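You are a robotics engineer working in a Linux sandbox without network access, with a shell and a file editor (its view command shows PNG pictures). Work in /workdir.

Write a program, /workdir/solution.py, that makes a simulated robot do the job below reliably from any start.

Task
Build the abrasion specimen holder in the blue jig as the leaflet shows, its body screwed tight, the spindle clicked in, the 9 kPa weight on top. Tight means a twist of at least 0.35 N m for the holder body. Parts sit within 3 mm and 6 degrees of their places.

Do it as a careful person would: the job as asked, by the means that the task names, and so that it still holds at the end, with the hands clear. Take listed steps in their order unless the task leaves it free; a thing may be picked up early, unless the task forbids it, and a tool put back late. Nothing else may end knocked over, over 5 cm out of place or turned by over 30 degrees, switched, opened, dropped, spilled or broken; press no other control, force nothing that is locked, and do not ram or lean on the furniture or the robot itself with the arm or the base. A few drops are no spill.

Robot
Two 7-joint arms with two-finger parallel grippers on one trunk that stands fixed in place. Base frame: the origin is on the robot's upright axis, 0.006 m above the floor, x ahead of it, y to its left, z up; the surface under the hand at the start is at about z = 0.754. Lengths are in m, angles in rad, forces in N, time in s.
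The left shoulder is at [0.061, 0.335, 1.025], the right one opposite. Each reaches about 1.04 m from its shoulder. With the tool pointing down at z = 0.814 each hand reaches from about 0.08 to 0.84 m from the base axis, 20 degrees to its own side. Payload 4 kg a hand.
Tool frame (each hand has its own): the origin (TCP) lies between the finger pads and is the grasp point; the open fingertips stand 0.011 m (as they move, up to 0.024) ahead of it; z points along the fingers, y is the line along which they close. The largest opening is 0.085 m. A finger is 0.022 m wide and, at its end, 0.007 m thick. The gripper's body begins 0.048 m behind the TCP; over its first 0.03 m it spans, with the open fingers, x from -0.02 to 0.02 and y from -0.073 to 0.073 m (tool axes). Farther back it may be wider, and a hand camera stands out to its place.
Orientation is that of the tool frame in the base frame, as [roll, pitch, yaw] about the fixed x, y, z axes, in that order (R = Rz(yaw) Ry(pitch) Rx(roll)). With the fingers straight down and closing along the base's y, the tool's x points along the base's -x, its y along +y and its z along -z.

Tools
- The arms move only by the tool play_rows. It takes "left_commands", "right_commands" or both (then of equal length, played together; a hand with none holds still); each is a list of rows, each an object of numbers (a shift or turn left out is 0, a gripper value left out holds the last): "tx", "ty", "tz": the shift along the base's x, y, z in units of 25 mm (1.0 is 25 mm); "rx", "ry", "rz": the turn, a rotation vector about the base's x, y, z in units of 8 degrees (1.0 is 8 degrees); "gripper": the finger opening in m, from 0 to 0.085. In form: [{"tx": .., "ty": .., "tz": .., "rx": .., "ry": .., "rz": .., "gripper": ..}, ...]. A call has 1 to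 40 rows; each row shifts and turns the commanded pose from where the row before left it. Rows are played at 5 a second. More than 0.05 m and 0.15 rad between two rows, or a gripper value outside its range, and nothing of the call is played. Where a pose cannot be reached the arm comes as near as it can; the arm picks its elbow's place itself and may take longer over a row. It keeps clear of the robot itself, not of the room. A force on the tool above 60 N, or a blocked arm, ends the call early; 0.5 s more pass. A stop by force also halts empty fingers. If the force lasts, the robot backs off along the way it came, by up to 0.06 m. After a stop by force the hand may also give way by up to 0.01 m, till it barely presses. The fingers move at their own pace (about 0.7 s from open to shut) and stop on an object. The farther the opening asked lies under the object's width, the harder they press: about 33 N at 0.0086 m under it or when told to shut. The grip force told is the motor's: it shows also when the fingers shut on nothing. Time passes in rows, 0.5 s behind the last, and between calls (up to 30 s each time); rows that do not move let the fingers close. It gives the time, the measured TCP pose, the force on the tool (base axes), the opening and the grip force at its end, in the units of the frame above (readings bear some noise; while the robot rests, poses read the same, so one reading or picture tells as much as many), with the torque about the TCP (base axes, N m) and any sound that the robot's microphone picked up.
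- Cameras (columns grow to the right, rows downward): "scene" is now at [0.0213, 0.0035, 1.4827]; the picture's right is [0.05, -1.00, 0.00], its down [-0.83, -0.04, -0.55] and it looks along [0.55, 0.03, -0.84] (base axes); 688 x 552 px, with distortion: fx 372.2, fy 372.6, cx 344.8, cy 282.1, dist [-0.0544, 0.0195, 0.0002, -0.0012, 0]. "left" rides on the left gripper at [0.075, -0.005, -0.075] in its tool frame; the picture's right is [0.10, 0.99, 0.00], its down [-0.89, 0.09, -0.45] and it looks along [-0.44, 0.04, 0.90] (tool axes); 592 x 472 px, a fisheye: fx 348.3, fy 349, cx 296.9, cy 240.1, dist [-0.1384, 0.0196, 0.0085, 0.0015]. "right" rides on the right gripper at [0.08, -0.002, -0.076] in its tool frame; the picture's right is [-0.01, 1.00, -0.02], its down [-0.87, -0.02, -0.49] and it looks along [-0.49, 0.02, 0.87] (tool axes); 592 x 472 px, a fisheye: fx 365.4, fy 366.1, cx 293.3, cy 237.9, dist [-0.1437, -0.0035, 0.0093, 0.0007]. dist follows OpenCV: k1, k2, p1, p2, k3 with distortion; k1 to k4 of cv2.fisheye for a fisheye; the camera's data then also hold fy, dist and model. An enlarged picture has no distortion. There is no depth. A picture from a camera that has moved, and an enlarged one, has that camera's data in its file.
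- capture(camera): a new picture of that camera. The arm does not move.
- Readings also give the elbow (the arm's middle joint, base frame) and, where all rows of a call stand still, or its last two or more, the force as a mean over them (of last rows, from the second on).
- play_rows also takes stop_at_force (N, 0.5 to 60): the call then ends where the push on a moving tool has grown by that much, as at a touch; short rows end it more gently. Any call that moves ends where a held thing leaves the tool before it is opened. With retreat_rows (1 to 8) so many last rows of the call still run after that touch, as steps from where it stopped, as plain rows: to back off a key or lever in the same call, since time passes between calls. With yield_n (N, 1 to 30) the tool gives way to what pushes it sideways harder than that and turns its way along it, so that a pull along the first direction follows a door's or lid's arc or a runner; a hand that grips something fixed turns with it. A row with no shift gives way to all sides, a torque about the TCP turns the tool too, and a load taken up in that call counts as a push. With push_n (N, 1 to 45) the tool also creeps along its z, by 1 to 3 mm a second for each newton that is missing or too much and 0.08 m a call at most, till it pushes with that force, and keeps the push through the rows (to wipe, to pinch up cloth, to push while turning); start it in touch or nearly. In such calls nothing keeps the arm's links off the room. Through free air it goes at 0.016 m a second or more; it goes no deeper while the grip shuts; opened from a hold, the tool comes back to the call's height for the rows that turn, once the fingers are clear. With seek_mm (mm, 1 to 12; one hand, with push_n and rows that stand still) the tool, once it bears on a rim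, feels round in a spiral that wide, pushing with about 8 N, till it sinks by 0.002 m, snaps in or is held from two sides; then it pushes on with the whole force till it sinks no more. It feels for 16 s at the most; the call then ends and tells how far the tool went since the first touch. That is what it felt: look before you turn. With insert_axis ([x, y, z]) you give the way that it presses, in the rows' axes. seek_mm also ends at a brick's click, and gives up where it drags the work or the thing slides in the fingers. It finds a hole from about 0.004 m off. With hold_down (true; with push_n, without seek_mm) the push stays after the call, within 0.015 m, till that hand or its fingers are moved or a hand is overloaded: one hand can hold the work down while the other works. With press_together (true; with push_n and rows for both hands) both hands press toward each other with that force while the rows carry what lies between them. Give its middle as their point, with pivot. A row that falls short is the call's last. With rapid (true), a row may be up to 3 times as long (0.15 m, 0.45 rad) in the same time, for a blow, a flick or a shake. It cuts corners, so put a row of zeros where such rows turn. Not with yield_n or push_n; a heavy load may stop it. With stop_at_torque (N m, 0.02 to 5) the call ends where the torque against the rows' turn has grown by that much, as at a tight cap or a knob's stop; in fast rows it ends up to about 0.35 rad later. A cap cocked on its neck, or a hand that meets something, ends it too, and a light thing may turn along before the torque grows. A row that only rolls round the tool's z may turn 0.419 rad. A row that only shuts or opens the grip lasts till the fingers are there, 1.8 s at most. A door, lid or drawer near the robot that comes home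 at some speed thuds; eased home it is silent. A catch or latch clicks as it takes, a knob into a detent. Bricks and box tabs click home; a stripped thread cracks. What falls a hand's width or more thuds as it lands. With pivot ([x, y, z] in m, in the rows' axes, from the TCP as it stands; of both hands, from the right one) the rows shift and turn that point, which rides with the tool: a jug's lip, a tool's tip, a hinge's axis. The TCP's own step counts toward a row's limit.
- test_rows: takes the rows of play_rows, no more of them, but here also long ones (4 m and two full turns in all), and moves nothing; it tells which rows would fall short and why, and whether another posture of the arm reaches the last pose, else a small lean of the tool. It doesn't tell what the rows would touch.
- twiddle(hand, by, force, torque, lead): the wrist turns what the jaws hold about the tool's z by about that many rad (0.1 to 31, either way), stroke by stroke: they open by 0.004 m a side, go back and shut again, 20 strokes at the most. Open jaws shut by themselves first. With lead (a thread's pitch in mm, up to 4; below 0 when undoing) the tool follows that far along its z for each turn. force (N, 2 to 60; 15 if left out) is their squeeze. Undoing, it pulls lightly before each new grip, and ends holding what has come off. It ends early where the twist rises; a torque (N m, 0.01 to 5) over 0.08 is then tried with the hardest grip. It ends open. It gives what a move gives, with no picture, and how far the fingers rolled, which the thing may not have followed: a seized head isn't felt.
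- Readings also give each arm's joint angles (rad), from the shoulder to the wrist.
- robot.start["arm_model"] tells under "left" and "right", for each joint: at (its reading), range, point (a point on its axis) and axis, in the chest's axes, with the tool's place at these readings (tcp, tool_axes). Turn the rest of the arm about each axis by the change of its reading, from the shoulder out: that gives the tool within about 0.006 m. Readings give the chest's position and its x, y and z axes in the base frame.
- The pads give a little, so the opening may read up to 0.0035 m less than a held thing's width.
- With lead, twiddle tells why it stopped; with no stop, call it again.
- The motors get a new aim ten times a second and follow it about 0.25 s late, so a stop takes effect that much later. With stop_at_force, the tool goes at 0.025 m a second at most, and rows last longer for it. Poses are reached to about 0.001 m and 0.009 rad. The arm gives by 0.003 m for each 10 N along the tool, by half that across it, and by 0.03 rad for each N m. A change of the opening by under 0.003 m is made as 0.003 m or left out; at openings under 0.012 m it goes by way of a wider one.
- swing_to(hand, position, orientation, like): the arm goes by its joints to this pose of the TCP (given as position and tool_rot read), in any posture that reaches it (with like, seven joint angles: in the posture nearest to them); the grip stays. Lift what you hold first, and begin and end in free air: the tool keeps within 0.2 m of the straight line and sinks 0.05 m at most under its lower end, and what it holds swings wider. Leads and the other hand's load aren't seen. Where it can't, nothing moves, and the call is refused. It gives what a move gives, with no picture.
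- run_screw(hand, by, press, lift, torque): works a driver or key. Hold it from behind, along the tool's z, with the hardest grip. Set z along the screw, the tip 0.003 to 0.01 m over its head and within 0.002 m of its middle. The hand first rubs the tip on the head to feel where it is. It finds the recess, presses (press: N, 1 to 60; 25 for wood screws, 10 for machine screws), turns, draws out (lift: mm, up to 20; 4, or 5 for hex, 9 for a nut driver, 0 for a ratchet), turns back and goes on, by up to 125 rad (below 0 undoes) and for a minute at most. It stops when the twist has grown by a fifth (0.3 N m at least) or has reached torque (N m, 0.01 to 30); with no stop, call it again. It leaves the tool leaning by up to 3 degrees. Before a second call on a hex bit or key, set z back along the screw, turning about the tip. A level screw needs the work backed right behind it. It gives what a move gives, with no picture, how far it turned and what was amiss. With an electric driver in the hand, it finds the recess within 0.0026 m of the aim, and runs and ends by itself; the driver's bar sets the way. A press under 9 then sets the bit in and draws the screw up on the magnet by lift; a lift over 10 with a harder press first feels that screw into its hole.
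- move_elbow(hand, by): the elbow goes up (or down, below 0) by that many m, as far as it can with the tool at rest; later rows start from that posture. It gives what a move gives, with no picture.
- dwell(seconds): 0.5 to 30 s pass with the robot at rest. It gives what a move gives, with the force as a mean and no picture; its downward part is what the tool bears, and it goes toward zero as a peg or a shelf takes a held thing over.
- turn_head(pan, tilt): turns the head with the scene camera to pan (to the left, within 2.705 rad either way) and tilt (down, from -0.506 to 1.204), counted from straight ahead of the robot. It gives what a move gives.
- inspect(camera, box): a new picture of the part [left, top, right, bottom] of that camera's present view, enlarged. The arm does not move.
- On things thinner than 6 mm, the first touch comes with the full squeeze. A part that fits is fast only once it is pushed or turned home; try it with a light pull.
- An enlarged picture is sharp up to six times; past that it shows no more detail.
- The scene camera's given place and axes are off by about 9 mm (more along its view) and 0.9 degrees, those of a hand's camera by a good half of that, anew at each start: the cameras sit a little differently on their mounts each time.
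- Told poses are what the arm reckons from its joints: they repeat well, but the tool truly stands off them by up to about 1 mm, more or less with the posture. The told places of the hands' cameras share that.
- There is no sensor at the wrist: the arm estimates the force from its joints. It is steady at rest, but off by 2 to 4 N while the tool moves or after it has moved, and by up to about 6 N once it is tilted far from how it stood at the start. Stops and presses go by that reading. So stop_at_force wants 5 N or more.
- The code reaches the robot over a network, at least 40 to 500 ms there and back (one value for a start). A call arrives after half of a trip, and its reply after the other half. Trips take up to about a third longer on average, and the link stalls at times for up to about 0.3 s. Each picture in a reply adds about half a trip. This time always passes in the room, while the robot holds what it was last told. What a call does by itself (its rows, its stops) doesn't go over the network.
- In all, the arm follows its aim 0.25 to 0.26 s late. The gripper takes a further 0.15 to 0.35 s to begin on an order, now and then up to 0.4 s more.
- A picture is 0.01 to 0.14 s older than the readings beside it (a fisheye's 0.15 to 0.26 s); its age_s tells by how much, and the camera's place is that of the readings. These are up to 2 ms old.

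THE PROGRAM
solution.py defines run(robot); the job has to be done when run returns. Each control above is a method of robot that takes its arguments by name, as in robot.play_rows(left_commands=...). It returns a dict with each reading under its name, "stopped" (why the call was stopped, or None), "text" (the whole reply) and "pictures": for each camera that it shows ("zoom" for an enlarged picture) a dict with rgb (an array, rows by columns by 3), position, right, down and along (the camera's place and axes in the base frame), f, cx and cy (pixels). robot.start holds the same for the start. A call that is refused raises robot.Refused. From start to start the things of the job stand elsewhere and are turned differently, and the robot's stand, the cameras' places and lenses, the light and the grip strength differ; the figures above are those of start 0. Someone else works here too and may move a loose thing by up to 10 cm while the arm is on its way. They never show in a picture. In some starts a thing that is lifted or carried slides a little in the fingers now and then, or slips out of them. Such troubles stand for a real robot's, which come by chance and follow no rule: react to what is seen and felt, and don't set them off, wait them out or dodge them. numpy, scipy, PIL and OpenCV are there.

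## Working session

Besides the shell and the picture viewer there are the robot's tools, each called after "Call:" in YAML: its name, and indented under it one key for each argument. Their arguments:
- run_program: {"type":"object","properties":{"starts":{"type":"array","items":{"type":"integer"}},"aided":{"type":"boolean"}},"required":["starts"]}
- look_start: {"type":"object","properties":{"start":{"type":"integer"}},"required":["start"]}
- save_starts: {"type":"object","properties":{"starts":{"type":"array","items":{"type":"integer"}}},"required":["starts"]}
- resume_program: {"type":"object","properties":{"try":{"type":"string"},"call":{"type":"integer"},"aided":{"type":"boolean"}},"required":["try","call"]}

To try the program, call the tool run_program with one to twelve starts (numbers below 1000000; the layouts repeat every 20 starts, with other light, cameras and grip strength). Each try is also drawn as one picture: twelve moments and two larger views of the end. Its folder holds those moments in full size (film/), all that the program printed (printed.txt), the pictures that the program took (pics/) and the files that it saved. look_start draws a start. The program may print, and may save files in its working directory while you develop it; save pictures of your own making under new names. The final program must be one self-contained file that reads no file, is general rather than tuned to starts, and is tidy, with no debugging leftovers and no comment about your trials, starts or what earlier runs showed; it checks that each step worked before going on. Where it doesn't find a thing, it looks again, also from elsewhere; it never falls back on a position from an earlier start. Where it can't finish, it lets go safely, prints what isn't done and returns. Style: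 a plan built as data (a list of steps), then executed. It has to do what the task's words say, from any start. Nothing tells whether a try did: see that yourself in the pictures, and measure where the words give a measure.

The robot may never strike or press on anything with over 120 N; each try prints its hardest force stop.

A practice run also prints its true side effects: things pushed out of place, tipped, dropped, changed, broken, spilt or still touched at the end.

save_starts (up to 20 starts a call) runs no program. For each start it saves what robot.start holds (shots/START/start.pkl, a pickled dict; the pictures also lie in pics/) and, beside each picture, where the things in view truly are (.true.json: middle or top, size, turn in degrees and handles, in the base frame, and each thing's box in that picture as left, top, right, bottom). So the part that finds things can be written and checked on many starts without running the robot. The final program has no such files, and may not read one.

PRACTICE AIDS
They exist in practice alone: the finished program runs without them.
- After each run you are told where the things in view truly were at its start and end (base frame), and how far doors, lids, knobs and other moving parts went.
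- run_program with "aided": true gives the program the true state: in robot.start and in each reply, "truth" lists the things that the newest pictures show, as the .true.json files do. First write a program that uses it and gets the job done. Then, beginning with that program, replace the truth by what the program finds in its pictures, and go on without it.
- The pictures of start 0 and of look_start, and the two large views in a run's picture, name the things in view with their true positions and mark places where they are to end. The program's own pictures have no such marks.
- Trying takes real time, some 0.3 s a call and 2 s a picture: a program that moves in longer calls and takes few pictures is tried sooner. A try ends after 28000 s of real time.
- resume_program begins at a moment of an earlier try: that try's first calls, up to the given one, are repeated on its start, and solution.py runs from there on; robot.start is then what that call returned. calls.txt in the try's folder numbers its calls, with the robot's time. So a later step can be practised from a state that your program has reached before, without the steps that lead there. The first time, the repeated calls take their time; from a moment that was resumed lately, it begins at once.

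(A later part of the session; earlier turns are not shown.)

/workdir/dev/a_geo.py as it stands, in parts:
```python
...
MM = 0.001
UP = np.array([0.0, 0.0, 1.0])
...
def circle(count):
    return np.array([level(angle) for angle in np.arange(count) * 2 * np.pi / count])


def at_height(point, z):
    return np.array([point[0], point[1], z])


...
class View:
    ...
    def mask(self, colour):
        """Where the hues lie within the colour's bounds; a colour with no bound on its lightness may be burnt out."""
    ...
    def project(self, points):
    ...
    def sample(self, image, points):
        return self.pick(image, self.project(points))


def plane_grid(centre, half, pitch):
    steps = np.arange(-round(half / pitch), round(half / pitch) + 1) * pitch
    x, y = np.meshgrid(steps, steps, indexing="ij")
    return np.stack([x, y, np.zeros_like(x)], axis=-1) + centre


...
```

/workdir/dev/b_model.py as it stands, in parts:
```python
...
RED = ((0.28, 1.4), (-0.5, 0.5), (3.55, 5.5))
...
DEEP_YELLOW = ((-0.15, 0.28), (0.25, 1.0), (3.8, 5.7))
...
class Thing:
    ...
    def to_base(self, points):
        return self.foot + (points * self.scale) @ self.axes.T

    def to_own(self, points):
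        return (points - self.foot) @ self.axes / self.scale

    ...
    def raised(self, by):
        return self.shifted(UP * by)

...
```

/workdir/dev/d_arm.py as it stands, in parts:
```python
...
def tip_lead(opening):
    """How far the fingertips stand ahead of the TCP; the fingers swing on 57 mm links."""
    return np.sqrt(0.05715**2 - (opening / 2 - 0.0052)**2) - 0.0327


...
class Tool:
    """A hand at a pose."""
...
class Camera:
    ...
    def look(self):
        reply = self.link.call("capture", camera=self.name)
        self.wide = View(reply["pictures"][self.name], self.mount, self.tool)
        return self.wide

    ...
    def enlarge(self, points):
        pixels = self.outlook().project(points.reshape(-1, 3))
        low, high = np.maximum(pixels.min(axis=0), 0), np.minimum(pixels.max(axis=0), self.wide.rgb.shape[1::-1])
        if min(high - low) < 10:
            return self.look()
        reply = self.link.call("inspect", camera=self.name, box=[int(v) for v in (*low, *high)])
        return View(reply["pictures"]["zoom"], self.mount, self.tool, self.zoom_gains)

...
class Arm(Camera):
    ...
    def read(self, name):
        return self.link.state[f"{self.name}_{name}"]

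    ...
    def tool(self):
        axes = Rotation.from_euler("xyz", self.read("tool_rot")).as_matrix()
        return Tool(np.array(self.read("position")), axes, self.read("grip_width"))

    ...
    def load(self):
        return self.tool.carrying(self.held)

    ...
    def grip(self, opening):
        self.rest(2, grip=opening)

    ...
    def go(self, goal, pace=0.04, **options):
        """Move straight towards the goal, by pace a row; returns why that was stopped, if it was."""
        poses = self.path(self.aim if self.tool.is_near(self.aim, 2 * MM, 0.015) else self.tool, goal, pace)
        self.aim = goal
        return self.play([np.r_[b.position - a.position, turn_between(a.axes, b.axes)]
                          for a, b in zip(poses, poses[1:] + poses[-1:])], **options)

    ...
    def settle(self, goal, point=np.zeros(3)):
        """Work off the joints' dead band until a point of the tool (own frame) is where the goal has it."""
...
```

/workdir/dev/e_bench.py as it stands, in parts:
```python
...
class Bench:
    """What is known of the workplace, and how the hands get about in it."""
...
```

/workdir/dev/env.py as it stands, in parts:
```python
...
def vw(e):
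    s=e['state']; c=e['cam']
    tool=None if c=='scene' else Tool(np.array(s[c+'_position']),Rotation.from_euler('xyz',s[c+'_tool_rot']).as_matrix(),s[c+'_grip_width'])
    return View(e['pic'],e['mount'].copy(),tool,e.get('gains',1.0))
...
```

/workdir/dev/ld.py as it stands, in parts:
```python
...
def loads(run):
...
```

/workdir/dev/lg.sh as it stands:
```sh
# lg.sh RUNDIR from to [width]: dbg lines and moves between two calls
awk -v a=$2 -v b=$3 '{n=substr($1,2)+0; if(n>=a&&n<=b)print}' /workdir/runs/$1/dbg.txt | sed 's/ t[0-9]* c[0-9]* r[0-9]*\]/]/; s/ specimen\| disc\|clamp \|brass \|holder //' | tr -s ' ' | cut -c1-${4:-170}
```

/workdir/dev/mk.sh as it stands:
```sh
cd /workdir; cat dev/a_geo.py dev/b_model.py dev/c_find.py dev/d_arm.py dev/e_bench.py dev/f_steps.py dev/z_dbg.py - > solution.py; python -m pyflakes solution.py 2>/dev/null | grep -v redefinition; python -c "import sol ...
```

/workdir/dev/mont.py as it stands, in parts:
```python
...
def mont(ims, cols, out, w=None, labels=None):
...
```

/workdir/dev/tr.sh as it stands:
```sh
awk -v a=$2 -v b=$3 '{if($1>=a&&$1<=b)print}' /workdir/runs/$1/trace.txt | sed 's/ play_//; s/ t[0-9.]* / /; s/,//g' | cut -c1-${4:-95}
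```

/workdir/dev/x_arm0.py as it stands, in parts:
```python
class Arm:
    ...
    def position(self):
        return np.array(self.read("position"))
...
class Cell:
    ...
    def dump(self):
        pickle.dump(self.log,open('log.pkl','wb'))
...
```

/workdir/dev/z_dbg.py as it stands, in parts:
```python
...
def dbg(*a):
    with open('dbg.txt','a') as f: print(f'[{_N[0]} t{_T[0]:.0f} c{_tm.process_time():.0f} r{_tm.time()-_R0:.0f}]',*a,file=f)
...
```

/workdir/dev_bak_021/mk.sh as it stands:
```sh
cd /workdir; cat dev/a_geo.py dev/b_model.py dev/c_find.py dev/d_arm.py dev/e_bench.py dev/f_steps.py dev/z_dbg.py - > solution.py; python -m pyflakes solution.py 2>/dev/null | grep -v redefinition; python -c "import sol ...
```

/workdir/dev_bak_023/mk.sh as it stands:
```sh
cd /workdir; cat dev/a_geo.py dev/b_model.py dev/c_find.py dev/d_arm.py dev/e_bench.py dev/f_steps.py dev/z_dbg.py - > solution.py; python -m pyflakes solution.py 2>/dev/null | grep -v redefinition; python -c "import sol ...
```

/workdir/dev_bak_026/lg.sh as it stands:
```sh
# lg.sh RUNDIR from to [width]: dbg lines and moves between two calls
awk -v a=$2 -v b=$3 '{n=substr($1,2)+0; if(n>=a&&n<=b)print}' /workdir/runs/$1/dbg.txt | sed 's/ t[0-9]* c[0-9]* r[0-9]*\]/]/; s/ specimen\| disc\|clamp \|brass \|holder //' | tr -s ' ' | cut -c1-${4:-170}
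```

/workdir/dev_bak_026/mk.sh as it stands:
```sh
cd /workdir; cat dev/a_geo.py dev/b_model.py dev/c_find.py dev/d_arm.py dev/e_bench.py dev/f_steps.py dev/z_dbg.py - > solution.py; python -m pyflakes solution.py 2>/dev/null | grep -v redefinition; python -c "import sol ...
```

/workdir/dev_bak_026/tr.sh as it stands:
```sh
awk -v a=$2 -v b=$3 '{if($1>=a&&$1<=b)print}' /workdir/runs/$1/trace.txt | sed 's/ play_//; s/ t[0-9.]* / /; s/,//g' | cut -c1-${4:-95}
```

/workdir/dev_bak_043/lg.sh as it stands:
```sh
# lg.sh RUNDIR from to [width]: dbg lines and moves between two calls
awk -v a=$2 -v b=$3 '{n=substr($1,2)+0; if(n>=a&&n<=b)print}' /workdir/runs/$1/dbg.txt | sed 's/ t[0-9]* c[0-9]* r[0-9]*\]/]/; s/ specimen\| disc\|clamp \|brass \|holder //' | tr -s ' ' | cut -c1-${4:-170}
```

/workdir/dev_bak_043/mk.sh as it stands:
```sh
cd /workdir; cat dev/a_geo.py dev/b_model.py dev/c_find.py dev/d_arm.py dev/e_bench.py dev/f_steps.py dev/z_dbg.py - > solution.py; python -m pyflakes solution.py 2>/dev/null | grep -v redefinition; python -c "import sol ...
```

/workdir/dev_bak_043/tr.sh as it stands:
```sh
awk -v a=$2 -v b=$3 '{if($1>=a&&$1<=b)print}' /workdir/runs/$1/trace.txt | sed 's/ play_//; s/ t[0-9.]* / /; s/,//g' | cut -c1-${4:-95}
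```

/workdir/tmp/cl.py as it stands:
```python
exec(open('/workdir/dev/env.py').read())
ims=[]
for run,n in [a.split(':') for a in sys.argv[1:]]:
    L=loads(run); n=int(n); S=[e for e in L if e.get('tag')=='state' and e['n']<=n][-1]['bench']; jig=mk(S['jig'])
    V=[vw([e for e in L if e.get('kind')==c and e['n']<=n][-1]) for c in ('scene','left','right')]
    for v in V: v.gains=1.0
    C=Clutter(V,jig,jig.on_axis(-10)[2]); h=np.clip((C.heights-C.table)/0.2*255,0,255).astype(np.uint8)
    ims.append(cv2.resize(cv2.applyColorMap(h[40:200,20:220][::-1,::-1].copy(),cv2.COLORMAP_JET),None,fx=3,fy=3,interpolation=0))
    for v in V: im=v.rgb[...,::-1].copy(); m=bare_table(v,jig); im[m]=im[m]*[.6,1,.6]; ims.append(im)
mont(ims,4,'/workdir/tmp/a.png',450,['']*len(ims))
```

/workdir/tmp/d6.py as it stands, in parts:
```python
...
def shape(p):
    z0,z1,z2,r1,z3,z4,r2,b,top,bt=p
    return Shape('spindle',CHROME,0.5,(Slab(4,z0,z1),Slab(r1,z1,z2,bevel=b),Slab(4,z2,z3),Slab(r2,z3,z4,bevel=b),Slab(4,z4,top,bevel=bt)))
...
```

View /workdir/tmp/b.png

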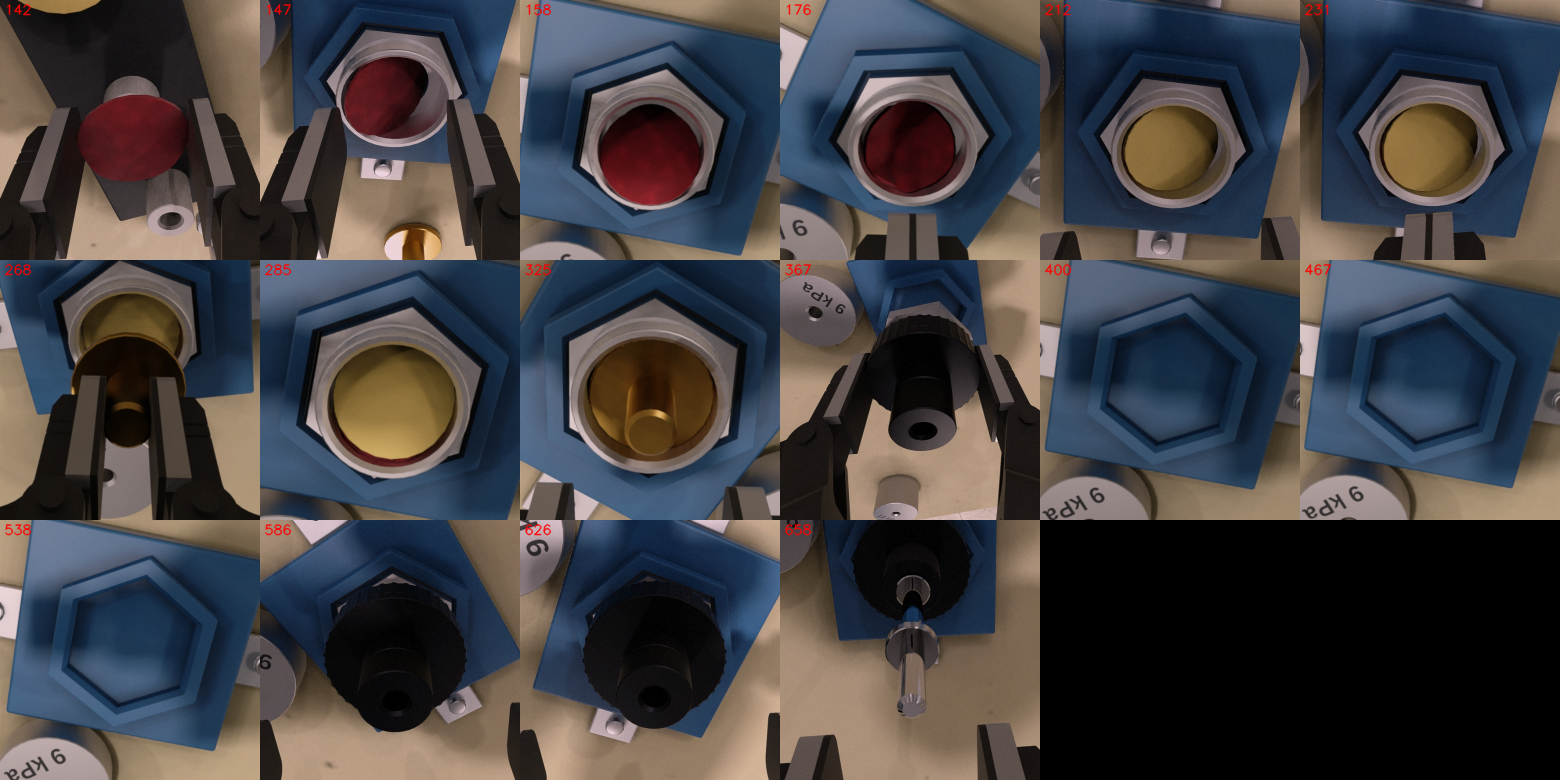

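View /workdir/tmp/a.png

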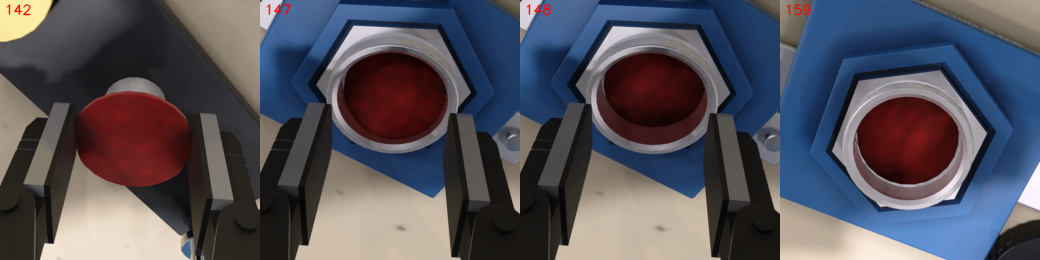

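```bash
cd /workdir; cat dev/env.py | head -40; sh dev/tr.sh 043_start70 136 150 120; sh dev/tr.sh 043_start61 136 150 120; grep -h "^14[1-6] " runs/043_start70/trace.txt | cut -c1-12 | tr '\n' ' '; sh dev/tr.sh 043_start61 360 366 120; grep -h "lowered" runs/043_*/dbg.txt -B6 | grep -A6 "inhand.*body" | grep lowered | cut -d']' -f2-
```

```text
for f in ('ld','a_geo','b_model','c_find','d_arm','e_bench','f_steps'): exec(compile(open(f'/workdir/dev/{f}.py').read(),f,'exec'))
import time,glob
NAMES={'clamp ring':RING,'cloth specimen':CLOTH,'foam disc':FOAM,'brass insert':INSERT,'holder body':BODY,'holder spindle':SPINDLE,'thin loading weight':WEIGHT}
def survey_data(s):
    run=glob.glob(f'/workdir/runs/01[23]_start{s}')[0].split('/')[-1]
    L=loads(run); T=pickle.load(open(f'/workdir/runs/{run}/truth.pkl','rb'))
    M={c:np.zeros(6) for c in('scene','left','right')}
    V=[View(e['pic'],M[e['cam']]) for e in L]
    return V,T,M
def aligned(s):
    V,T,M=survey_data(s); m,j=pickle.load(open('/workdir/tmp/al.pkl','rb'))[s]
    for c in M: M[c][:]=m[c]
    return V,T,Thing(JIG,*j)
def true_thing(T,n,jig):
    t=T[n]; return Thing(NAMES.get(n,WEIGHT),at_height(t['centre'],t['foot_top_z'][0]),turn(UP*np.radians(t['yaw'])),jig.wide,jig.tall)
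SH={s.name:s for s in (JIG,RING,CLOTH,FOAM,INSERT,BODY,SPINDLE,WEIGHT)}
def mk(t): return Thing(SH[t[0]],*t[1:])
def vw(e):
    s=e['state']; c=e['cam']
    tool=None if c=='scene' else Tool(np.array(s[c+'_position']),Rotation.from_euler('xyz',s[c+'_tool_rot']).as_matrix(),s[c+'_grip_width'])
    return View(e['pic'],e['mount'].copy(),tool,e.get('gains',1.0))
def tr(e): return {t['name']:t for t in e['state'].get('truth') or []}
136 l 2 [510.8 237.1 807.8] [-3.14 -0.003 0.871] F [1.4 -1.8 1.2] g 0.0544 q [0.09 0.67 -0.18 1.78 0.18 0.71 -1.23]
137 l 2 [510.8 237.1 807.8] [-3.14 -0.003 0.871] F [1.3 -1.7 1.2] g 0.0445 q [0.09 0.67 -0.18 1.78 0.18 0.71 -1.23]
138 l 10 [511.2 237.4 800.4] [-3.14 -0.003 0.871] F [-0.7 -0.5 1.2] g 0.0445 q [0.09 0.68 -0.17 1.78 0.18 0.69 -1.23]
139 l 2 [511.2 237.4 800.5] [-3.14 -0.003 0.871] F [-0.6 -0.7 1.2] g 0.0413 q [0.09 0.68 -0.17 1.78 0.18 0.69 -1.23]
140 l 2 [511.2 237.4 800.5] [-3.14 -0.003 0.871] F [-0.8 -0.5 1.2] g 0.0384 q [0.09 0.68 -0.17 1.78 0.18 0.69 -1.23]
141 l 7 [511.5 237.6 809.8] [-3.14 -0.003 0.871] F [0.9 -1.3 -0.2] g 0.0384 q [0.09 0.67 -0.18 1.77 0.17 0.72 -1.22]
144 l 6 [511.3 237.5 904.2] [-3.14 -0.003 0.871] F [-0.6 -0.2 0.3] g 0.0384 q [0.07 0.52 -0.2 1.67 0.12 0.97 -1.18]
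145 l 9 [519.3 28.3 904.1] [-3.14 -0.009 0.522] F [-0.7 0.3 0.7] g 0.0384 q [0.43 0.71 -0.28 1.33 0.21 1.13 -1.26]
146 l 5 [518.8 28.2 823.9] [-3.14 -0.009 0.522] F [-1.6 -1.3 0.7] g 0.0384 q [0.44 0.8 -0.25 1.42 0.23 0.94 -1.28]
149 l 2 [518.7 28.3 823.7] [-3.14 -0.009 0.522] F [-1.6 -1.4 0.6] g 0.0506 q [0.44 0.8 -0.25 1.43 0.23 0.94 -1.28]
150 r 2 [359.9 -452.2 1163.2] [3.142 0.4 -1.911] F [-0.4 -1.1 -0.6] g 0.0851 q [-0.51 0.08 0.25 1.48 -0.39 1.74 -1.18]
136 l 2 [490.2 121.9 740.4] [-3.14 -0.003 1.398] F [0.5 -0.3 1.8] g 0.0503 q [0.14 0.89 -0.5 1.73 0.63 0.69 -2.38]
137 l 2 [490.1 121.9 740.4] [-3.14 -0.005 1.398] F [0.6 -0.3 1.6] g 0.0411 q [0.14 0.89 -0.5 1.73 0.63 0.69 -2.38]
138 l 11 [490.5 122.0 732.1] [-3.14 -0.005 1.398] F [-0.2 -0.9 2.1] g 0.0411 q [0.14 0.91 -0.49 1.73 0.64 0.67 -2.39]
139 l 2 [490.5 122.0 732.2] [-3.14 -0.005 1.398] F [0.0 -1.1 2.0] g 0.0384 q [0.14 0.91 -0.49 1.73 0.64 0.67 -2.39]
140 l 2 [490.5 122.0 732.1] [-3.14 -0.005 1.398] F [0.0 -1.1 1.9] g 0.0352 q [0.14 0.91 -0.49 1.73 0.64 0.67 -2.39]
141 l 7 [491.2 121.9 741.0] [-3.14 -0.005 1.398] F [0.1 -0.6 1.2] g 0.0352 q [0.13 0.89 -0.51 1.73 0.64 0.69 -2.39]
144 l 6 [492.0 122.4 842.5] [-3.14 -0.005 1.398] F [0.4 -2.0 0.9] g 0.0352 q [0.06 0.73 -0.63 1.66 0.52 0.92 -2.29]
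145 l 10 [493.8 -94.4 841.6] [-3.14 -0.009 1.571] F [-1.1 0.8 0.6] g 0.0352 q [0.53 0.96 -0.55 1.12 0.48 1.19 -2.64]
146 l 5 [493.5 -94.9 755.2] [-3.138 -0.009 1.571] F [1.6 -1.5 3.0] g 0.0352 q [0.55 1.07 -0.48 1.18 0.5 1.02 -2.66]
149 l 2 [493.7 -94.9 755.6] [-3.14 -0.007 1.571] F [1.6 -1.5 3.0] g 0.0473 q [0.55 1.07 -0.48 1.18 0.5 1.02 -2.66]
150 r 2 [359.0 -449.6 1103.6] [-3.142 0.401 -1.913] F [0.4 0.3 0.2] g 0.0848 q [-1.39 0.15 -0.75 1.64 -0.28 1.52 -1.24]
141 t182.9 p 144 t184.9 p 145 t187.3 p 146 t188.8 p 360 l 2 [493.2 -95.1 762.0] [-3.136 0.009 1.218] F [1.7 -1.3 0.7] g 0.0524 q [0.8 0.99 0.06 1.21 -0.07 0.95 -1.94]
361 l 2 [493.5 -95.7 761.0] [-3.136 0.009 1.218] F [1.3 -0.8 0.8] g 0.0524 q [0.8 0.99 0.06 1.2 -0.07 0.95 -1.94]
362 l 19 [493.6 -95.5 739.9] [-3.136 0.007 1.218] F [0.3 -0.3 1.1] g 0.0524 q [0.8 1.03 0.06 1.21 -0.08 0.91 -1.94]
363 l 2 [492.1 -94.5 740.2] [3.124 0.011 1.211] F [1.6 -1.5 1.9] g 0.0524 q [0.81 1.01 0.07 1.25 -0.08 0.87 -1.93]
364 l 7 [491.7 -94.3 760.4] [3.123 0.009 1.211] F [1.2 -1.0 -0.8] g 0.0524 q [0.81 0.98 0.07 1.25 -0.08 0.9 -1.93]
365 l 3 [491.7 -94.4 770.6] [3.123 0.009 1.211] F [0.6 -0.6 -1.1] g 0.0524 q [0.81 0.96 0.08 1.24 -0.08 0.92 -1.93]
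366 l 3 [492.5 -95.5 777.3] [-3.14 0.0 1.22] F [0.6 -0.2 -0.4] g 0.0524 q [0.81 0.97 0.08 1.2 -0.08 0.98 -1.94]
 lowered [0.14 0.4  1.18] [0.4, -0.1, -1.0]
 lowered [0.64 0.15 0.03] [1.6, 0.4, 2.2]
 lowered [0.22 0.17 0.89] [-2.1, -1.1, 1.2]
 lowered [-0.06  0.08  1.25] [-0.5, 1.6, 0.2]
 lowered [0.04 0.19 0.18] [-0.2, -1.0, 4.8]
 lowered [0.18 0.32 0.36] [1.3, 0.7, -0.2]
 lowered [-0.09 -0.04  0.88] [-0.2, -0.1, 3.3]
 lowered [ 0.39  0.12 -0.13] [-0.4, 0.0, 5.9]
 lowered [0.09 0.48 0.04] [-0.7, -1.3, 5.9]
 lowered [0.17 0.16 1.42] [1.5, -1.0, 0.3]
```

```bash
cd /workdir && cat > tmp/creep.py <<'EOF'
exec(open('/workdir/dev/env.py').read())
import re,sys
ims=[]
for d in sorted(glob.glob('/workdir/runs/043_*')+glob.glob('/workdir/runs/031_*')):
    run=d.split('/')[-1]; L={e['n']:e for e in loads(run) if 'pic' in e}
    step=None; out=[]
    for l in open(d+'/dbg.txt'):
        if '==' in l: step=l
        if 'outline' in l:
            n=int(l.split()[0][1:]); 
            if n not in L: continue
            v=vw(L[n]); tool=v.tool; foam='foam disc on' in step
            pts=plane_grid(np.array([0,0,tip_lead(tool.opening)-7*MM]),0.04,0.5*MM).reshape(-1,3)
            p=pts[v.sample(v.mask(DEEP_YELLOW if foam else RED),tool.to_base(pts))&(abs(pts[:,1])<0.019)]
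            if len(p)<10: out.append('-'); continue
            mid=p[abs(p[:,1])<0.003][:,0]; le=p[p[:,1]<-0.014][:,0]; ri=p[p[:,1]>0.014][:,0]
            out.append('%s(%.1f %.1f %.1f)'%('F' if foam else 'c',*[1000*np.mean(x) if len(x) else np.nan for x in (le,mid,ri)]))
    print(run,' '.join(o for o in out))
EOF
python tmp/creep.py 2>&1 | cut -c1-210
```

```text
031_start40 c(-2.2 -4.1 -4.8) c(-2.1 -3.9 -4.7) c(-2.1 -3.8 -4.6) F(-3.0 -3.2 -1.4) F(-3.0 -3.2 -1.2) F(-2.7 -2.6 -2.7)
031_start42 c(-0.2 -3.2 -1.8) c(-0.1 -3.2 -1.8) c(0.1 -3.1 -2.5) F(-1.7 1.0 -2.9) F(-1.3 2.0 -2.9) F(-4.6 -3.5 -3.5) F(-4.8 -2.7 -3.6) F(-3.2 -5.0 -2.9) F(-2.7 -3.9 -3.1) F(-4.3 3.8 -4.6) F(-5.7 2.6 -4.9) F(-2.
031_start44 c(-8.6 -8.4 -8.3) c(-8.4 -8.2 -8.1) c(-8.1 -8.0 -7.9) F(-1.5 -1.1 -1.8) F(-1.5 -1.1 -1.7) F(-1.7 -2.0 -1.4)
031_start46 c(-5.4 -5.8 -6.2) c(-5.4 -5.8 -6.2) c(-4.8 -6.1 -7.1) F(-1.4 -1.3 -1.7) F(-1.4 -1.3 -1.6) F(-0.5 -0.8 -1.3)
031_start53 c(1.7 0.9 0.7) c(1.6 0.9 0.6) c(2.7 1.6 0.7) F(-1.1 -1.5 -0.2) F(-1.3 -1.6 -0.3) F(-0.9 -1.1 0.3)
031_start59 c(-1.0 -3.8 -5.3) c(-0.9 -3.8 -5.2) c(nan nan -36.4) c(nan nan -33.5) c(7.1 7.2 7.3)
043_start61 c(-0.9 -0.4 1.5) c(-0.8 -0.3 1.4) c(13.4 15.4 nan) c(nan 15.2 nan) F(1.0 -0.9 -1.6) F(0.4 -0.9 -1.5) F(-2.3 -3.2 -1.0)
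043_start62 c(-2.3 -3.4 -2.1) c(-2.3 -3.3 -2.1) c(-1.2 -2.0 -1.2) F(-2.8 -3.0 -2.4) F(-2.8 -3.0 -2.4) F(-3.8 -3.6 -2.9)
043_start63 c(-5.7 -5.9 -6.0) c(-5.7 -5.9 -6.0) c(-5.4 -5.5 -5.8) F(-2.7 -3.1 -3.3) F(-2.7 -3.1 -3.3) F(-2.4 -2.6 -2.9)
043_start66 c(-4.4 -5.2 -5.8) c(-4.4 -5.2 -5.8) c(-2.7 -4.3 -5.9) F(-1.8 -1.6 -2.2) F(-1.7 -1.6 -2.0) F(-1.6 -1.4 -1.4)
043_start70 c(1.7 1.1 0.8) c(1.7 1.1 0.7) c(15.4 17.9 17.3) c(14.7 17.4 17.2) F(-3.6 -4.8 -4.6) F(-3.6 -4.8 -4.6) F(-4.5 -5.0 -4.5)
043_start72 c(2.0 2.2 2.4) c(2.1 2.5 2.6) c(2.7 3.0 3.3) F(-2.1 -2.6 -2.0) F(-2.1 -2.5 -2.1) F(-1.7 -2.5 -2.2)
043_start74 c(1.2 -0.1 -1.2) c(1.1 -0.1 -1.2) c(1.1 -0.2 -2.0) F(-1.7 -2.0 -1.7) F(-1.4 -2.0 -1.8) F(-2.3 -2.5 -2.2)
043_start76 c(-1.7 -2.0 0.5) c(-1.5 -1.7 0.7) c(-1.4 -1.5 0.7) F(-4.7 -4.7 -4.4) F(-4.7 -4.6 -4.4) F(-5.2 -4.5 -4.1)
043_start77 c(-6.7 -6.6 -6.2) c(-6.7 -6.6 -6.1) c(-6.8 -6.7 -6.3) F(-1.5 -1.5 -2.0) F(-1.4 -1.4 -2.2) F(-1.7 -1.9 -1.6)
043_start79 c(1.7 1.5 3.0) c(1.7 1.5 3.1) c(1.7 1.5 2.9) F(-2.6 -2.9 -3.1) F(-2.7 -2.9 -3.2) F(-2.9 -3.0 -3.3)
```

```bash
cd /workdir; grep -c "check False cloth\|check False foam" runs/043_*/dbg.txt runs/031_*/dbg.txt | tr '\n' ' '; grep "measure cloth" runs/043_start70/dbg.txt | cut -c1-140; sed -n '135,137p' runs/043_start70/calls.txt
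cat > dev/x_depth.py <<'EOF'

def run(robot):
    robot.start['pictures']={c:robot.capture(camera=c)['pictures'][c] for c in('scene','left','right')}
    b=Bench(robot); arm=b.arms[0]; W=arm.tool.opening-0.0143
    def T():
        for cam in (arm,b.head,b.arms[1]):
            cam.look()
            if TRUTH.get('cloth specimen',{}).get('n')==_N[0]: break
        return TRUTH['cloth specimen']
    def Z():
        t=T(); tip=arm.tool.position[2]-tip_lead(arm.tool.opening); o=arm.tool.to_own(np.array(t['centre']))*1000
        return '[x%.0f y%.0f h%.0f/%d]'%(o[0],o[1],(t['centre'][2]-tip)*1000,t['tilt'])
    over=arm.tool; ped=over.lowest-0.0055
    for rep in range(10):
      for depth in (9.5,5):
        t=T(); c=np.array(t['centre'])
        if abs(c[2]-ped)>0.004: dbg('TEST off',c); return
        o=Tool(at_height(c,over.position[2]),over.axes,W+0.014)
        arm.go(o,pace=0.005,grip=o.opening); arm.settle(o)
        g=Tool(at_height(c,ped-depth*MM+tip_lead(W)),over.axes,W)
        arm.grip(W+4.8*MM); arm.go(g,pace=MM,stop_at_force=7); arm.grip(W+1.6*MM); arm.grip(W-1.6*MM); z0=Z()
        arm.go(g.raised(0.009),pace=0.002); z1=Z(); arm.enlarge(arm.tool.to_base(UP*0.015+0.035*circle(8))); n=_N[0]
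        for k in range(3): arm.go(g.raised(0.009+0.012),pace=0.03); arm.go(g.raised(0.009),pace=0.03)
        dbg('TEST',n,depth,arm.tool.opening,z0,z1,Z())
        home=Tool(at_height(over.position,g.position[2]),over.axes,W); arm.go(home,pace=0.002); arm.settle(home)
        arm.grip(W+0.002); arm.grip(W+0.008); arm.go(over,pace=0.005)
EOF
sh dev/mk.sh < dev/x_depth.py
```

```text
runs/043_start61/dbg.txt:2 runs/043_start62/dbg.txt:0 runs/043_start63/dbg.txt:0 runs/043_start66/dbg.txt:0 runs/043_start70/dbg.txt:0 runs/043_start72/dbg.txt:0 runs/043_start74/dbg.txt:0 runs/043_start76/dbg.txt:1 runs/043_start77/dbg.txt:0 runs/043_start79/dbg.txt:0 runs/031_start40/dbg.txt:0 runs/031_start42/dbg.txt:6 runs/031_start44/dbg.txt:0 runs/031_start46/dbg.txt:0 runs/031_start53/dbg.txt:0 runs/031_start59/dbg.txt:8 [132 t169 c23 r207] measure cloth specimen m0.87 at [511.2 237.4 782.4] tilt 0.0 w1.044 t0.954
135 173.8 s play_rows
136 175.0 s play_rows
137 176.5 s play_rows
```

Call:
resume_program:
  try: "043_start70"
  call: 136
  aided: true

```text
start 70: the program ran to its end; ended at 719 s after 497 calls; force stops 0; side effects: the hand isn't clear of wh specimen; picture: runs/044_start70/film.png
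truly, at the start (base frame, m): clamp ring middle [0.398, -0.009, 0.768], turned 168.0 degrees; cloth specimen middle [0.511, 0.237, 0.784], turned -88.0 degrees; foam disc middle [0.508, 0.303, 0.784], turned -88.0 degrees; brass insert middle [0.609, -0.184, 0.773], turned -96.0 degrees; thin loading weight middle [0.442, 0.364, 0.77], turned 66.0 degrees; holder body middle [0.557, 0.112, 0.779], turned -2.0 degrees; holder spindle middle [0.497, 0.173, 0.82], turned -29.0 degrees; label middle [0.476, 0.525, 0.832], turned -89.0 degrees; label feeder middle [0.517, 0.526, 0.796], turned -89.0 degrees; thick loading weight middle [0.433, -0.211, 0.776], turned -148.0 degrees; disc stand middle [0.51, 0.249, 0.774], turned -88.0 degrees; blue mailer right inner wall middle [0.537, 0.65, 0.761], turned to 0.0 degrees (shut 90.0, open 0.0); blue mailer right front ear middle [0.436, 0.684, 0.761], turned to -0.0 degrees (shut 90.0, open 0.0); blue mailer right wall top middle [0.525, 0.679, 0.761], turned to 0.0 degrees (shut 90.0, open 0.0); conical flask middle [0.746, 0.418, 0.83], turned 172.0 degrees; blue mailer right outer wall middle [0.512, 0.708, 0.761], turned to -0.0 degrees (shut 90.0, open 0.0)
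truly, at the end (base frame, m): clamp ring middle [0.518, 0.028, 0.778], turned 151.0 degrees; cloth specimen middle [0.511, 0.237, 0.784], turned -104.0 degrees; foam disc middle [0.508, 0.303, 0.784], turned -88.0 degrees; brass insert middle [0.609, -0.184, 0.773], turned -96.0 degrees; thin loading weight middle [0.442, 0.364, 0.77], turned 66.0 degrees; holder body middle [0.557, 0.112, 0.779], turned -2.0 degrees; holder spindle middle [0.497, 0.173, 0.82], turned -29.0 degrees; disc stand middle [0.51, 0.249, 0.774], turned -88.0 degrees; label feeder middle [0.517, 0.526, 0.796], turned -89.0 degrees; label middle [0.476, 0.525, 0.832], turned -89.0 degrees; conical flask middle [0.746, 0.418, 0.83], turned 172.0 degrees; leaflet middle [0.812, -0.002, 0.888], turned -99.0 degrees; blue mailer right inner wall middle [0.537, 0.65, 0.761], turned to 0.0 degrees (shut 90.0, open 0.0); blue mailer right wall top middle [0.525, 0.679, 0.761], turned to 0.0 degrees (shut 90.0, open 0.0)
truly, parts that move: blue mailer right inner wall turns from 90 (shut) to 0 (open) degrees: 0 at the start, 0 to 0 on the way, 0 at the end; blue mailer right front ear turns from 90 (shut) to 0 (open) degrees: -0 at the start, -0 to -0 on the way, -0 at the end; blue mailer right wall top turns from 90 (shut) to 0 (open) degrees: 0 at the start, 0 to 0 on the way, 0 at the end; blue mailer right outer wall turns from 90 (shut) to 0 (open) degrees: -0 at the start, -0 to -0 on the way, -0 at the end
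```

```bash
cd /workdir && R=$(ls runs | tail -1); echo $R; grep TEST runs/$R/dbg.txt | cut -d']' -f2- | cut -c1-170
```

```text
044_start70
 TEST 10 9.5 0.0384 [x-0 y0 h10/0] [x-1 y-0 h10/0] [x-0 y1 h11/1]
 TEST 35 5 0.0384 [x-0 y0 h6/0] [x0 y1 h6/1] [x0 y0 h6/1]
 TEST 63 9.5 0.0384 [x-0 y0 h12/2] [x-0 y-0 h12/2] [x-0 y0 h11/2]
 TEST 85 5 0.0384 [x-0 y0 h6/1] [x-1 y0 h7/1] [x-0 y1 h7/0]
 TEST 112 9.5 0.0384 [x0 y1 h10/1] [x0 y-0 h11/1] [x1 y0 h11/1]
 TEST 136 5 0.0384 [x-0 y0 h8/2] [x-0 y1 h8/2] [x-1 y-0 h8/2]
 TEST 171 9.5 0.0384 [x-0 y1 h11/1] [x-0 y0 h11/1] [x-0 y1 h11/1]
 TEST 195 5 0.0384 [x0 y0 h9/4] [x0 y-0 h10/3] [x0 y0 h9/3]
 TEST 218 9.5 0.0384 [x-0 y0 h11/1] [x-0 y0 h12/1] [x-0 y0 h11/1]
 TEST 244 5 0.0384 [x1 y0 h8/1] [x1 y0 h8/1] [x1 y0 h8/1]
 TEST 270 9.5 0.0384 [x-0 y-0 h10/2] [x0 y-0 h10/2] [x0 y0 h11/2]
 TEST 295 5 0.0384 [x0 y-0 h9/2] [x0 y0 h9/2] [x0 y0 h9/2]
 TEST 316 9.5 0.0384 [x0 y-0 h11/1] [x0 y-0 h11/1] [x0 y1 h11/1]
 TEST 338 5 0.0384 [x-0 y-0 h8/8] [x0 y1 h8/7] [x-0 y0 h7/6]
 TEST 366 9.5 0.0384 [x0 y0 h12/2] [x-1 y0 h13/2] [x-0 y-1 h12/2]
 TEST 392 5 0.0384 [x-0 y0 h8/4] [x0 y1 h8/4] [x1 y1 h8/4]
 TEST 414 9.5 0.0384 [x-0 y0 h13/1] [x1 y1 h13/1] [x0 y1 h13/1]
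 TEST 436 5 0.0384 [x0 y-0 h8/3] [x0 y-0 h8/3] [x1 y0 h8/3]
 TEST 462 9.5 0.0384 [x-1 y1 h13/0] [x0 y0 h13/0] [x-0 y0 h12/1]
 TEST 483 5 0.0384 [x-0 y-0 h8/7] [x-0 y1 h8/7] [x0 y0 h8/6]
```

```bash
cd /workdir; for r in "262 268" "312 315" "321 322"; do sh dev/tr.sh 043_start61 $r 95; done; echo; sh dev/lg.sh 043_start76 150 200 150 | grep -v confirm; sh dev/tr.sh 043_start76 170 180 130; python tmp/cl.py 043_start76:174
```

```text
262 r 2 [493.8 -95.0 760.3] [3.14 0.0 -0.349] F [0.0 0.1 -0.5] g 0.0133 q [0.12 0.91 -0.62 1.67
263 r 14 [494.3 -94.8 753.9] [3.14 0.0 -0.349] F [-0.9 0.0 -0.1] g 0.0133 q [0.13 0.92 -0.61 1.
264 r 2 [495.4 -96.8 750.1] [3.14 0.007 -0.33] F [4.2 1.9 4.1] g 0.0133 q [0.13 0.92 -0.59 1.66
265 r 7 [491.3 -98.7 766.1] [3.13 0.011 -0.33] F [0.6 0.0 -1.6] g 0.0133 q [0.13 0.89 -0.6 1.66
266 r 3 [491.0 -98.6 767.7] [3.13 0.012 -0.33] F [0.3 0.5 -0.7] g 0.0133 q [0.13 0.89 -0.61 1.6
267 r 3 [493.4 -94.5 775.6] [-3.14 0.0 -0.347] F [0.3 0.1 -1.7] g 0.0133 q [0.13 0.87 -0.6 1.66
312 r 2 [494.0 -95.5 759.7] [3.142 0.009 -1.223] F [0.5 1.2 -0.9] g 0.0133 q [0.26 0.84 -0.36 1
313 r 14 [494.4 -95.4 752.2] [3.142 0.009 -1.223] F [-1.3 1.4 0.5] g 0.0133 q [0.27 0.85 -0.35 
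314 r 2 [495.7 -94.7 750.2] [3.137 0.004 -1.232] F [-5.9 0.8 5.0] g 0.0133 q [0.3 0.85 -0.3 1.6
315 r 7 [498.8 -96.4 767.6] [-3.14 0.002 -1.223] F [0.6 0.1 -0.9] g 0.0133 q [0.29 0.82 -0.31 1
321 r 2 [493.1 -94.7 760.2] [-3.133 -0.047 -1.218] F [-0.2 1.1 -0.8] g 0.0133 q [0.36 0.82 -0.2
322 r 14 [493.4 -94.2 745.7] [-3.133 -0.047 -1.218] F [-0.3 0.6 1.2] g 0.0133 q [0.37 0.85 -0.2

[151] outline True 0.08
[151] inhand False cloth m0.86 at [622.5 84.4 802.6] tilt 0.1 w1.003 t1.099 held [ 0.27 -0. 16.88] near 0.75 wide 0.86 open 0.0363 0.0
[152] outline True 0.08
[156] outline True 0.07
[156] inhand False cloth m0.86 at [609. -79. 816.9] tilt 0.0 w1.003 t1.099 held [ 0.27 -0. 16.88] near 0.75 wide 0.86 open 0.0363 0.1
[161] release [-3.7, -0.2, 0.5] 0.0363
[165] check True cloth m0.94 at [609.2 -78.4 781. ] tilt 0.1 w1.003 t1.107 off [ 0.16 0.48 -0.4 ]
[165] == lay the foam on the cloth
[172] grasp left roll 1.02 lean 0.00 at -1 awk 0.12 
[174] SETBACK the hand did not get to its place ['lay_in', 'fetch', 'measure', 'close_views', 'travel', 'move']
[185] check False foam m0.86 at [608.9 -78.9 782.8] tilt 0.1 w1.003 t1.107 off [-0.08 0. -0.22]
[192] grasp left roll 1.71 lean 0.00 at -1 awk 0.07 
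[197] locate foam m0.93 at [640.2 146.2 792.7] tilt 0.3 w1.002 t1.104
[197] measure foam m0.93 at [640.1 146.6 793.4] tilt 0.0 w0.999 t1.095
[197] grasp left roll 1.71 lean 0.00 at -1 awk 0.10 
173 l 14 [586.9 206.4 1070.2] [3.14 0.0 0.693] F [-1.7 1.2 1.7] g 0.0525 q [0.05 0.6 -0.38 0.99 0.21 1.58 -1.06]
174 l 8 [590.7 204.2 896.5] [-3.114 -0.028 0.696] F [-2.5 -0.5 42.0] g 0.0551 q [0.07 0.72 -0.33 1.34 0.28 1.13 -1.15]
175 l 2 [591.5 204.7 896.0] [-3.11 -0.03 0.696] F [-0.9 -0.1 1.2] g 0.0673 q [0.08 0.72 -0.33 1.34 0.28 1.13 -1.14]
176 r 2 [361.1 -451.3 1150.0] [3.14 0.398 -1.911] F [0.2 -0.9 -0.3] g 0.0848 q [-0.9 0.09 -0.18 1.51 -0.35 1.69 -1.21]
177 l 5 [586.7 206.4 970.2] [3.142 -0.003 0.696] F [-3.1 1.1 0.1] g 0.0673 q [0.04 0.64 -0.35 1.25 0.22 1.29 -1.08]
178 l 7 [586.4 206.4 1150.0] [3.142 -0.003 0.696] F [-2.1 -1.6 0.5] g 0.0673 q [0.1 0.63 -0.35 0.67 0.22 1.86 -1.03]
179 l 14 [360.2 450.0 1150.7] [3.14 0.405 1.917] F [0.7 1.2 0.0] g 0.0851 q [-0.71 0.08 0.04 1.52 -0.38 1.7 -1.19]
```

View /workdir/tmp/a.png

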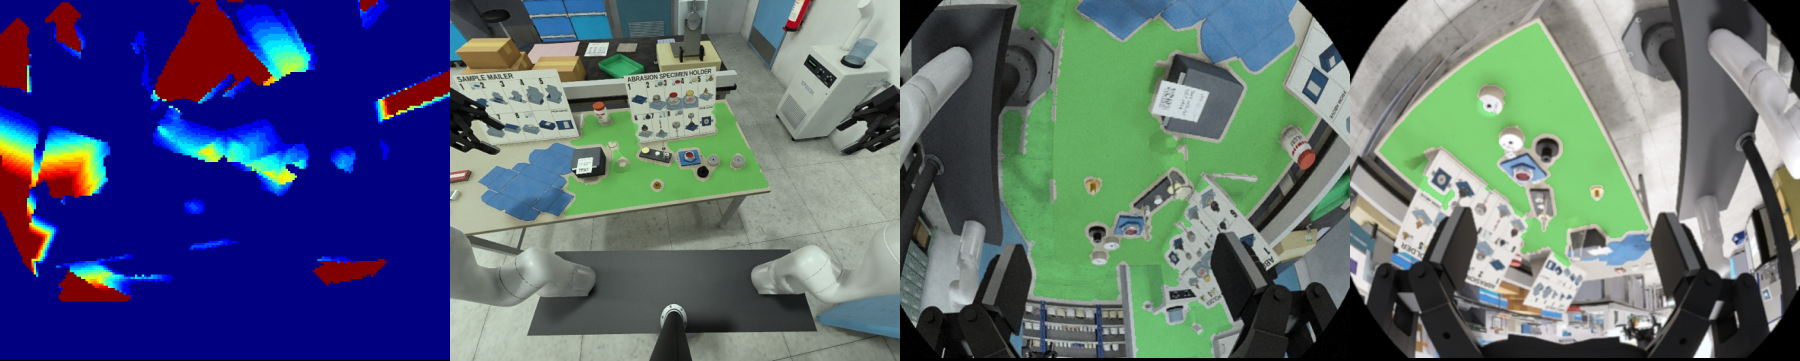

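```bash
cd /workdir; cat tmp/cl.py; sed -n '/^def bare_table/,/^class Clutter/p' dev/c_find.py; python - <<'EOF'
import json,glob,collections
N=collections.defaultdict(dict)
for s in range(20):
    for f in glob.glob(f'/workdir/shots/{s}/pics/*.true.json'):
        J=json.load(open(f)); J=J if isinstance(J,list) else J.get('things',J)
        for t in J: N[t['name']][s]=t
for n,d in N.items():
    if 'mailer' in n: continue
    t=list(d.values())[0]; print(n,sorted(d) if len(d)<12 else len(d),t.get('size'))
EOF
```

```text
exec(open('/workdir/dev/env.py').read())
ims=[]
for run,n in [a.split(':') for a in sys.argv[1:]]:
    L=loads(run); n=int(n); S=[e for e in L if e.get('tag')=='state' and e['n']<=n][-1]['bench']; jig=mk(S['jig'])
    V=[vw([e for e in L if e.get('kind')==c and e['n']<=n][-1]) for c in ('scene','left','right')]
    for v in V: v.gains=1.0
    C=Clutter(V,jig,jig.on_axis(-10)[2]); h=np.clip((C.heights-C.table)/0.2*255,0,255).astype(np.uint8)
    ims.append(cv2.resize(cv2.applyColorMap(h[40:200,20:220][::-1,::-1].copy(),cv2.COLORMAP_JET),None,fx=3,fy=3,interpolation=0))
    for v in V: im=v.rgb[...,::-1].copy(); m=bare_table(v,jig); im[m]=im[m]*[.6,1,.6]; ims.append(im)
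mont(ims,4,'/workdir/tmp/a.png',450,['']*len(ims))
def bare_table(view, jig):
    """The pixels that show nothing but the table top, whose hues are learnt round the jig."""
    around = np.vstack([jig.foot + radius * circle(48) for radius in (0.08, 0.11, 0.14)])
    table = np.median(view.sample(view.hues, around), axis=0)
    odd = np.any((view.hues < table - [0.07, 0.07, 0.6]) | (view.hues > table + [0.07, 0.12, 0.25]), axis=-1)
    light = view.tones.mean(axis=-1)
    detail = abs(light - cv2.GaussianBlur(light, (0, 0), 2.0))
    if not odd.all():
        odd |= detail > max(5 * np.median(detail[~odd]), 0.006)
    patches, _ = ndimage.label(ndimage.binary_dilation(odd, iterations=2), np.ones((3, 3)))
    things = (patches > 0) & (np.bincount(patches.ravel()) > 90)[patches]
    patches, _ = ndimage.label(~ndimage.binary_dilation(things, iterations=3))
    beside_jig = np.bincount(view.sample(patches, around), minlength=patches.max() + 1) > 8
    return ndimage.binary_dilation((patches > 0) & beside_jig[patches], iterations=3)


class Clutter:
clamp ring 20 [0.053, 0.061, 0.018]
cloth specimen 20 [0.04, 0.04, 0.002]
foam disc 20 [0.04, 0.04, 0.003]
brass insert 20 [0.04, 0.04, 0.027]
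thin loading weight 20 [0.059, 0.058, 0.022]
holder body 20 [0.059, 0.058, 0.04]
holder spindle 20 [0.019, 0.019, 0.104]
label 20 [0.064, 0.085, 0.001]
small spray bottle [0, 7] [0.105, 0.055, 0.239]
label feeder 20 [0.128, 0.126, 0.08]
disc stand 19 [0.169, 0.063, 0.031]
thick loading weight 20 [0.057, 0.056, 0.031]
reagent jar [1, 3, 11, 12, 18] [0.074, 0.074, 0.127]
leaflet 14 [0.41, 0.188, 0.259]
lab beaker [2] [0.079, 0.076, 0.101]
lab bottle [2, 8, 18] [0.074, 0.074, 0.151]
conical flask [3, 6, 7, 10, 11, 15, 16] [0.081, 0.081, 0.141]
steel wash pot [5, 7, 9, 19] [0.077, 0.077, 0.115]
crease tester load arm [11] None
water head tank [12] [0.109, 0.109, 0.122]
```

```bash
cd /workdir && cat > tmp/gl.py <<'EOF'
exec(open('/workdir/dev/env.py').read())
import json,pickle
def truth(lay):
    N={}
    for f in glob.glob(f'/workdir/shots/{lay}/pics/*.true.json'):
        J=json.load(open(f)); J=J if isinstance(J,list) else J.get('things',J)
        for t in J: N[t['name']]=t
    return N
D=[]
for d in sorted(glob.glob('/workdir/runs/043_*')+glob.glob('/workdir/runs/03[01]_*')):
    run=d.split('/')[-1]; T=truth(int(run.split('start')[1])%20); L=loads(run)
    st=[e for e in L if e.get('tag')=='state' and e['says'].startswith('lay the cloth')]
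    if not st: continue
    S=st[0]['bench']; n=st[0]['n']
    E=[[e for e in L if e.get('kind')==c and e['n']>n][0] for c in ('scene','left','right')]
    D.append((run,S,E,T))
pickle.dump(D,open('/workdir/tmp/gl.pkl','wb'))
ims=[];lab=[]
for run,S,E,T in D:
    for g in ('conical flask','lab beaker'):
        if g in T and run.startswith('043'):
            for e in E[:2]:
                v=vw(e); p=v.project(np.array([T[g]['centre']]))[0].astype(int); im=cv2.copyMakeBorder(v.rgb[...,::-1],60,60,60,60,0)[p[1]:p[1]+120,p[0]:p[0]+120]
                if im.shape[:2]==(120,120): ims.append(cv2.resize(im,None,fx=3,fy=3,interpolation=2)); lab.append(run[-2:]+e['cam'][0])
mont(ims,5,'/workdir/tmp/a.png',300,lab)
EOF
python tmp/gl.py; sed -n '/^class View/,$p' dev/a_geo.py | grep -A14 "def tones\|def hues"
```

```text
    def tones(self):
        return np.log(cv2.GaussianBlur((self.rgb * self.gains).astype(np.float32), (0, 0), 0.9) + 30)

    @cached_property
    def hues(self):
        """Per pixel: red over green, green over blue, and lightness."""
        red, green, blue = np.moveaxis(cv2.blur(self.tones, (3, 3)), -1, 0)
        return np.dstack([red - green, green - blue, (red + green + blue) / 3])

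    def mask(self, colour):
        """Where the hues lie within the colour's bounds; a colour with no bound on its lightness may be burnt out."""
        if colour not in self.masks:
            low, high = np.transpose(colour)
            self.masks[colour] = np.all((self.hues > low) & (self.hues < high), axis=-1)
            if high[2] == np.inf:
                self.masks[colour] |= np.sum(self.rgb > 245, axis=-1) > 1
        return self.masks[colour]

    @cached_property
```

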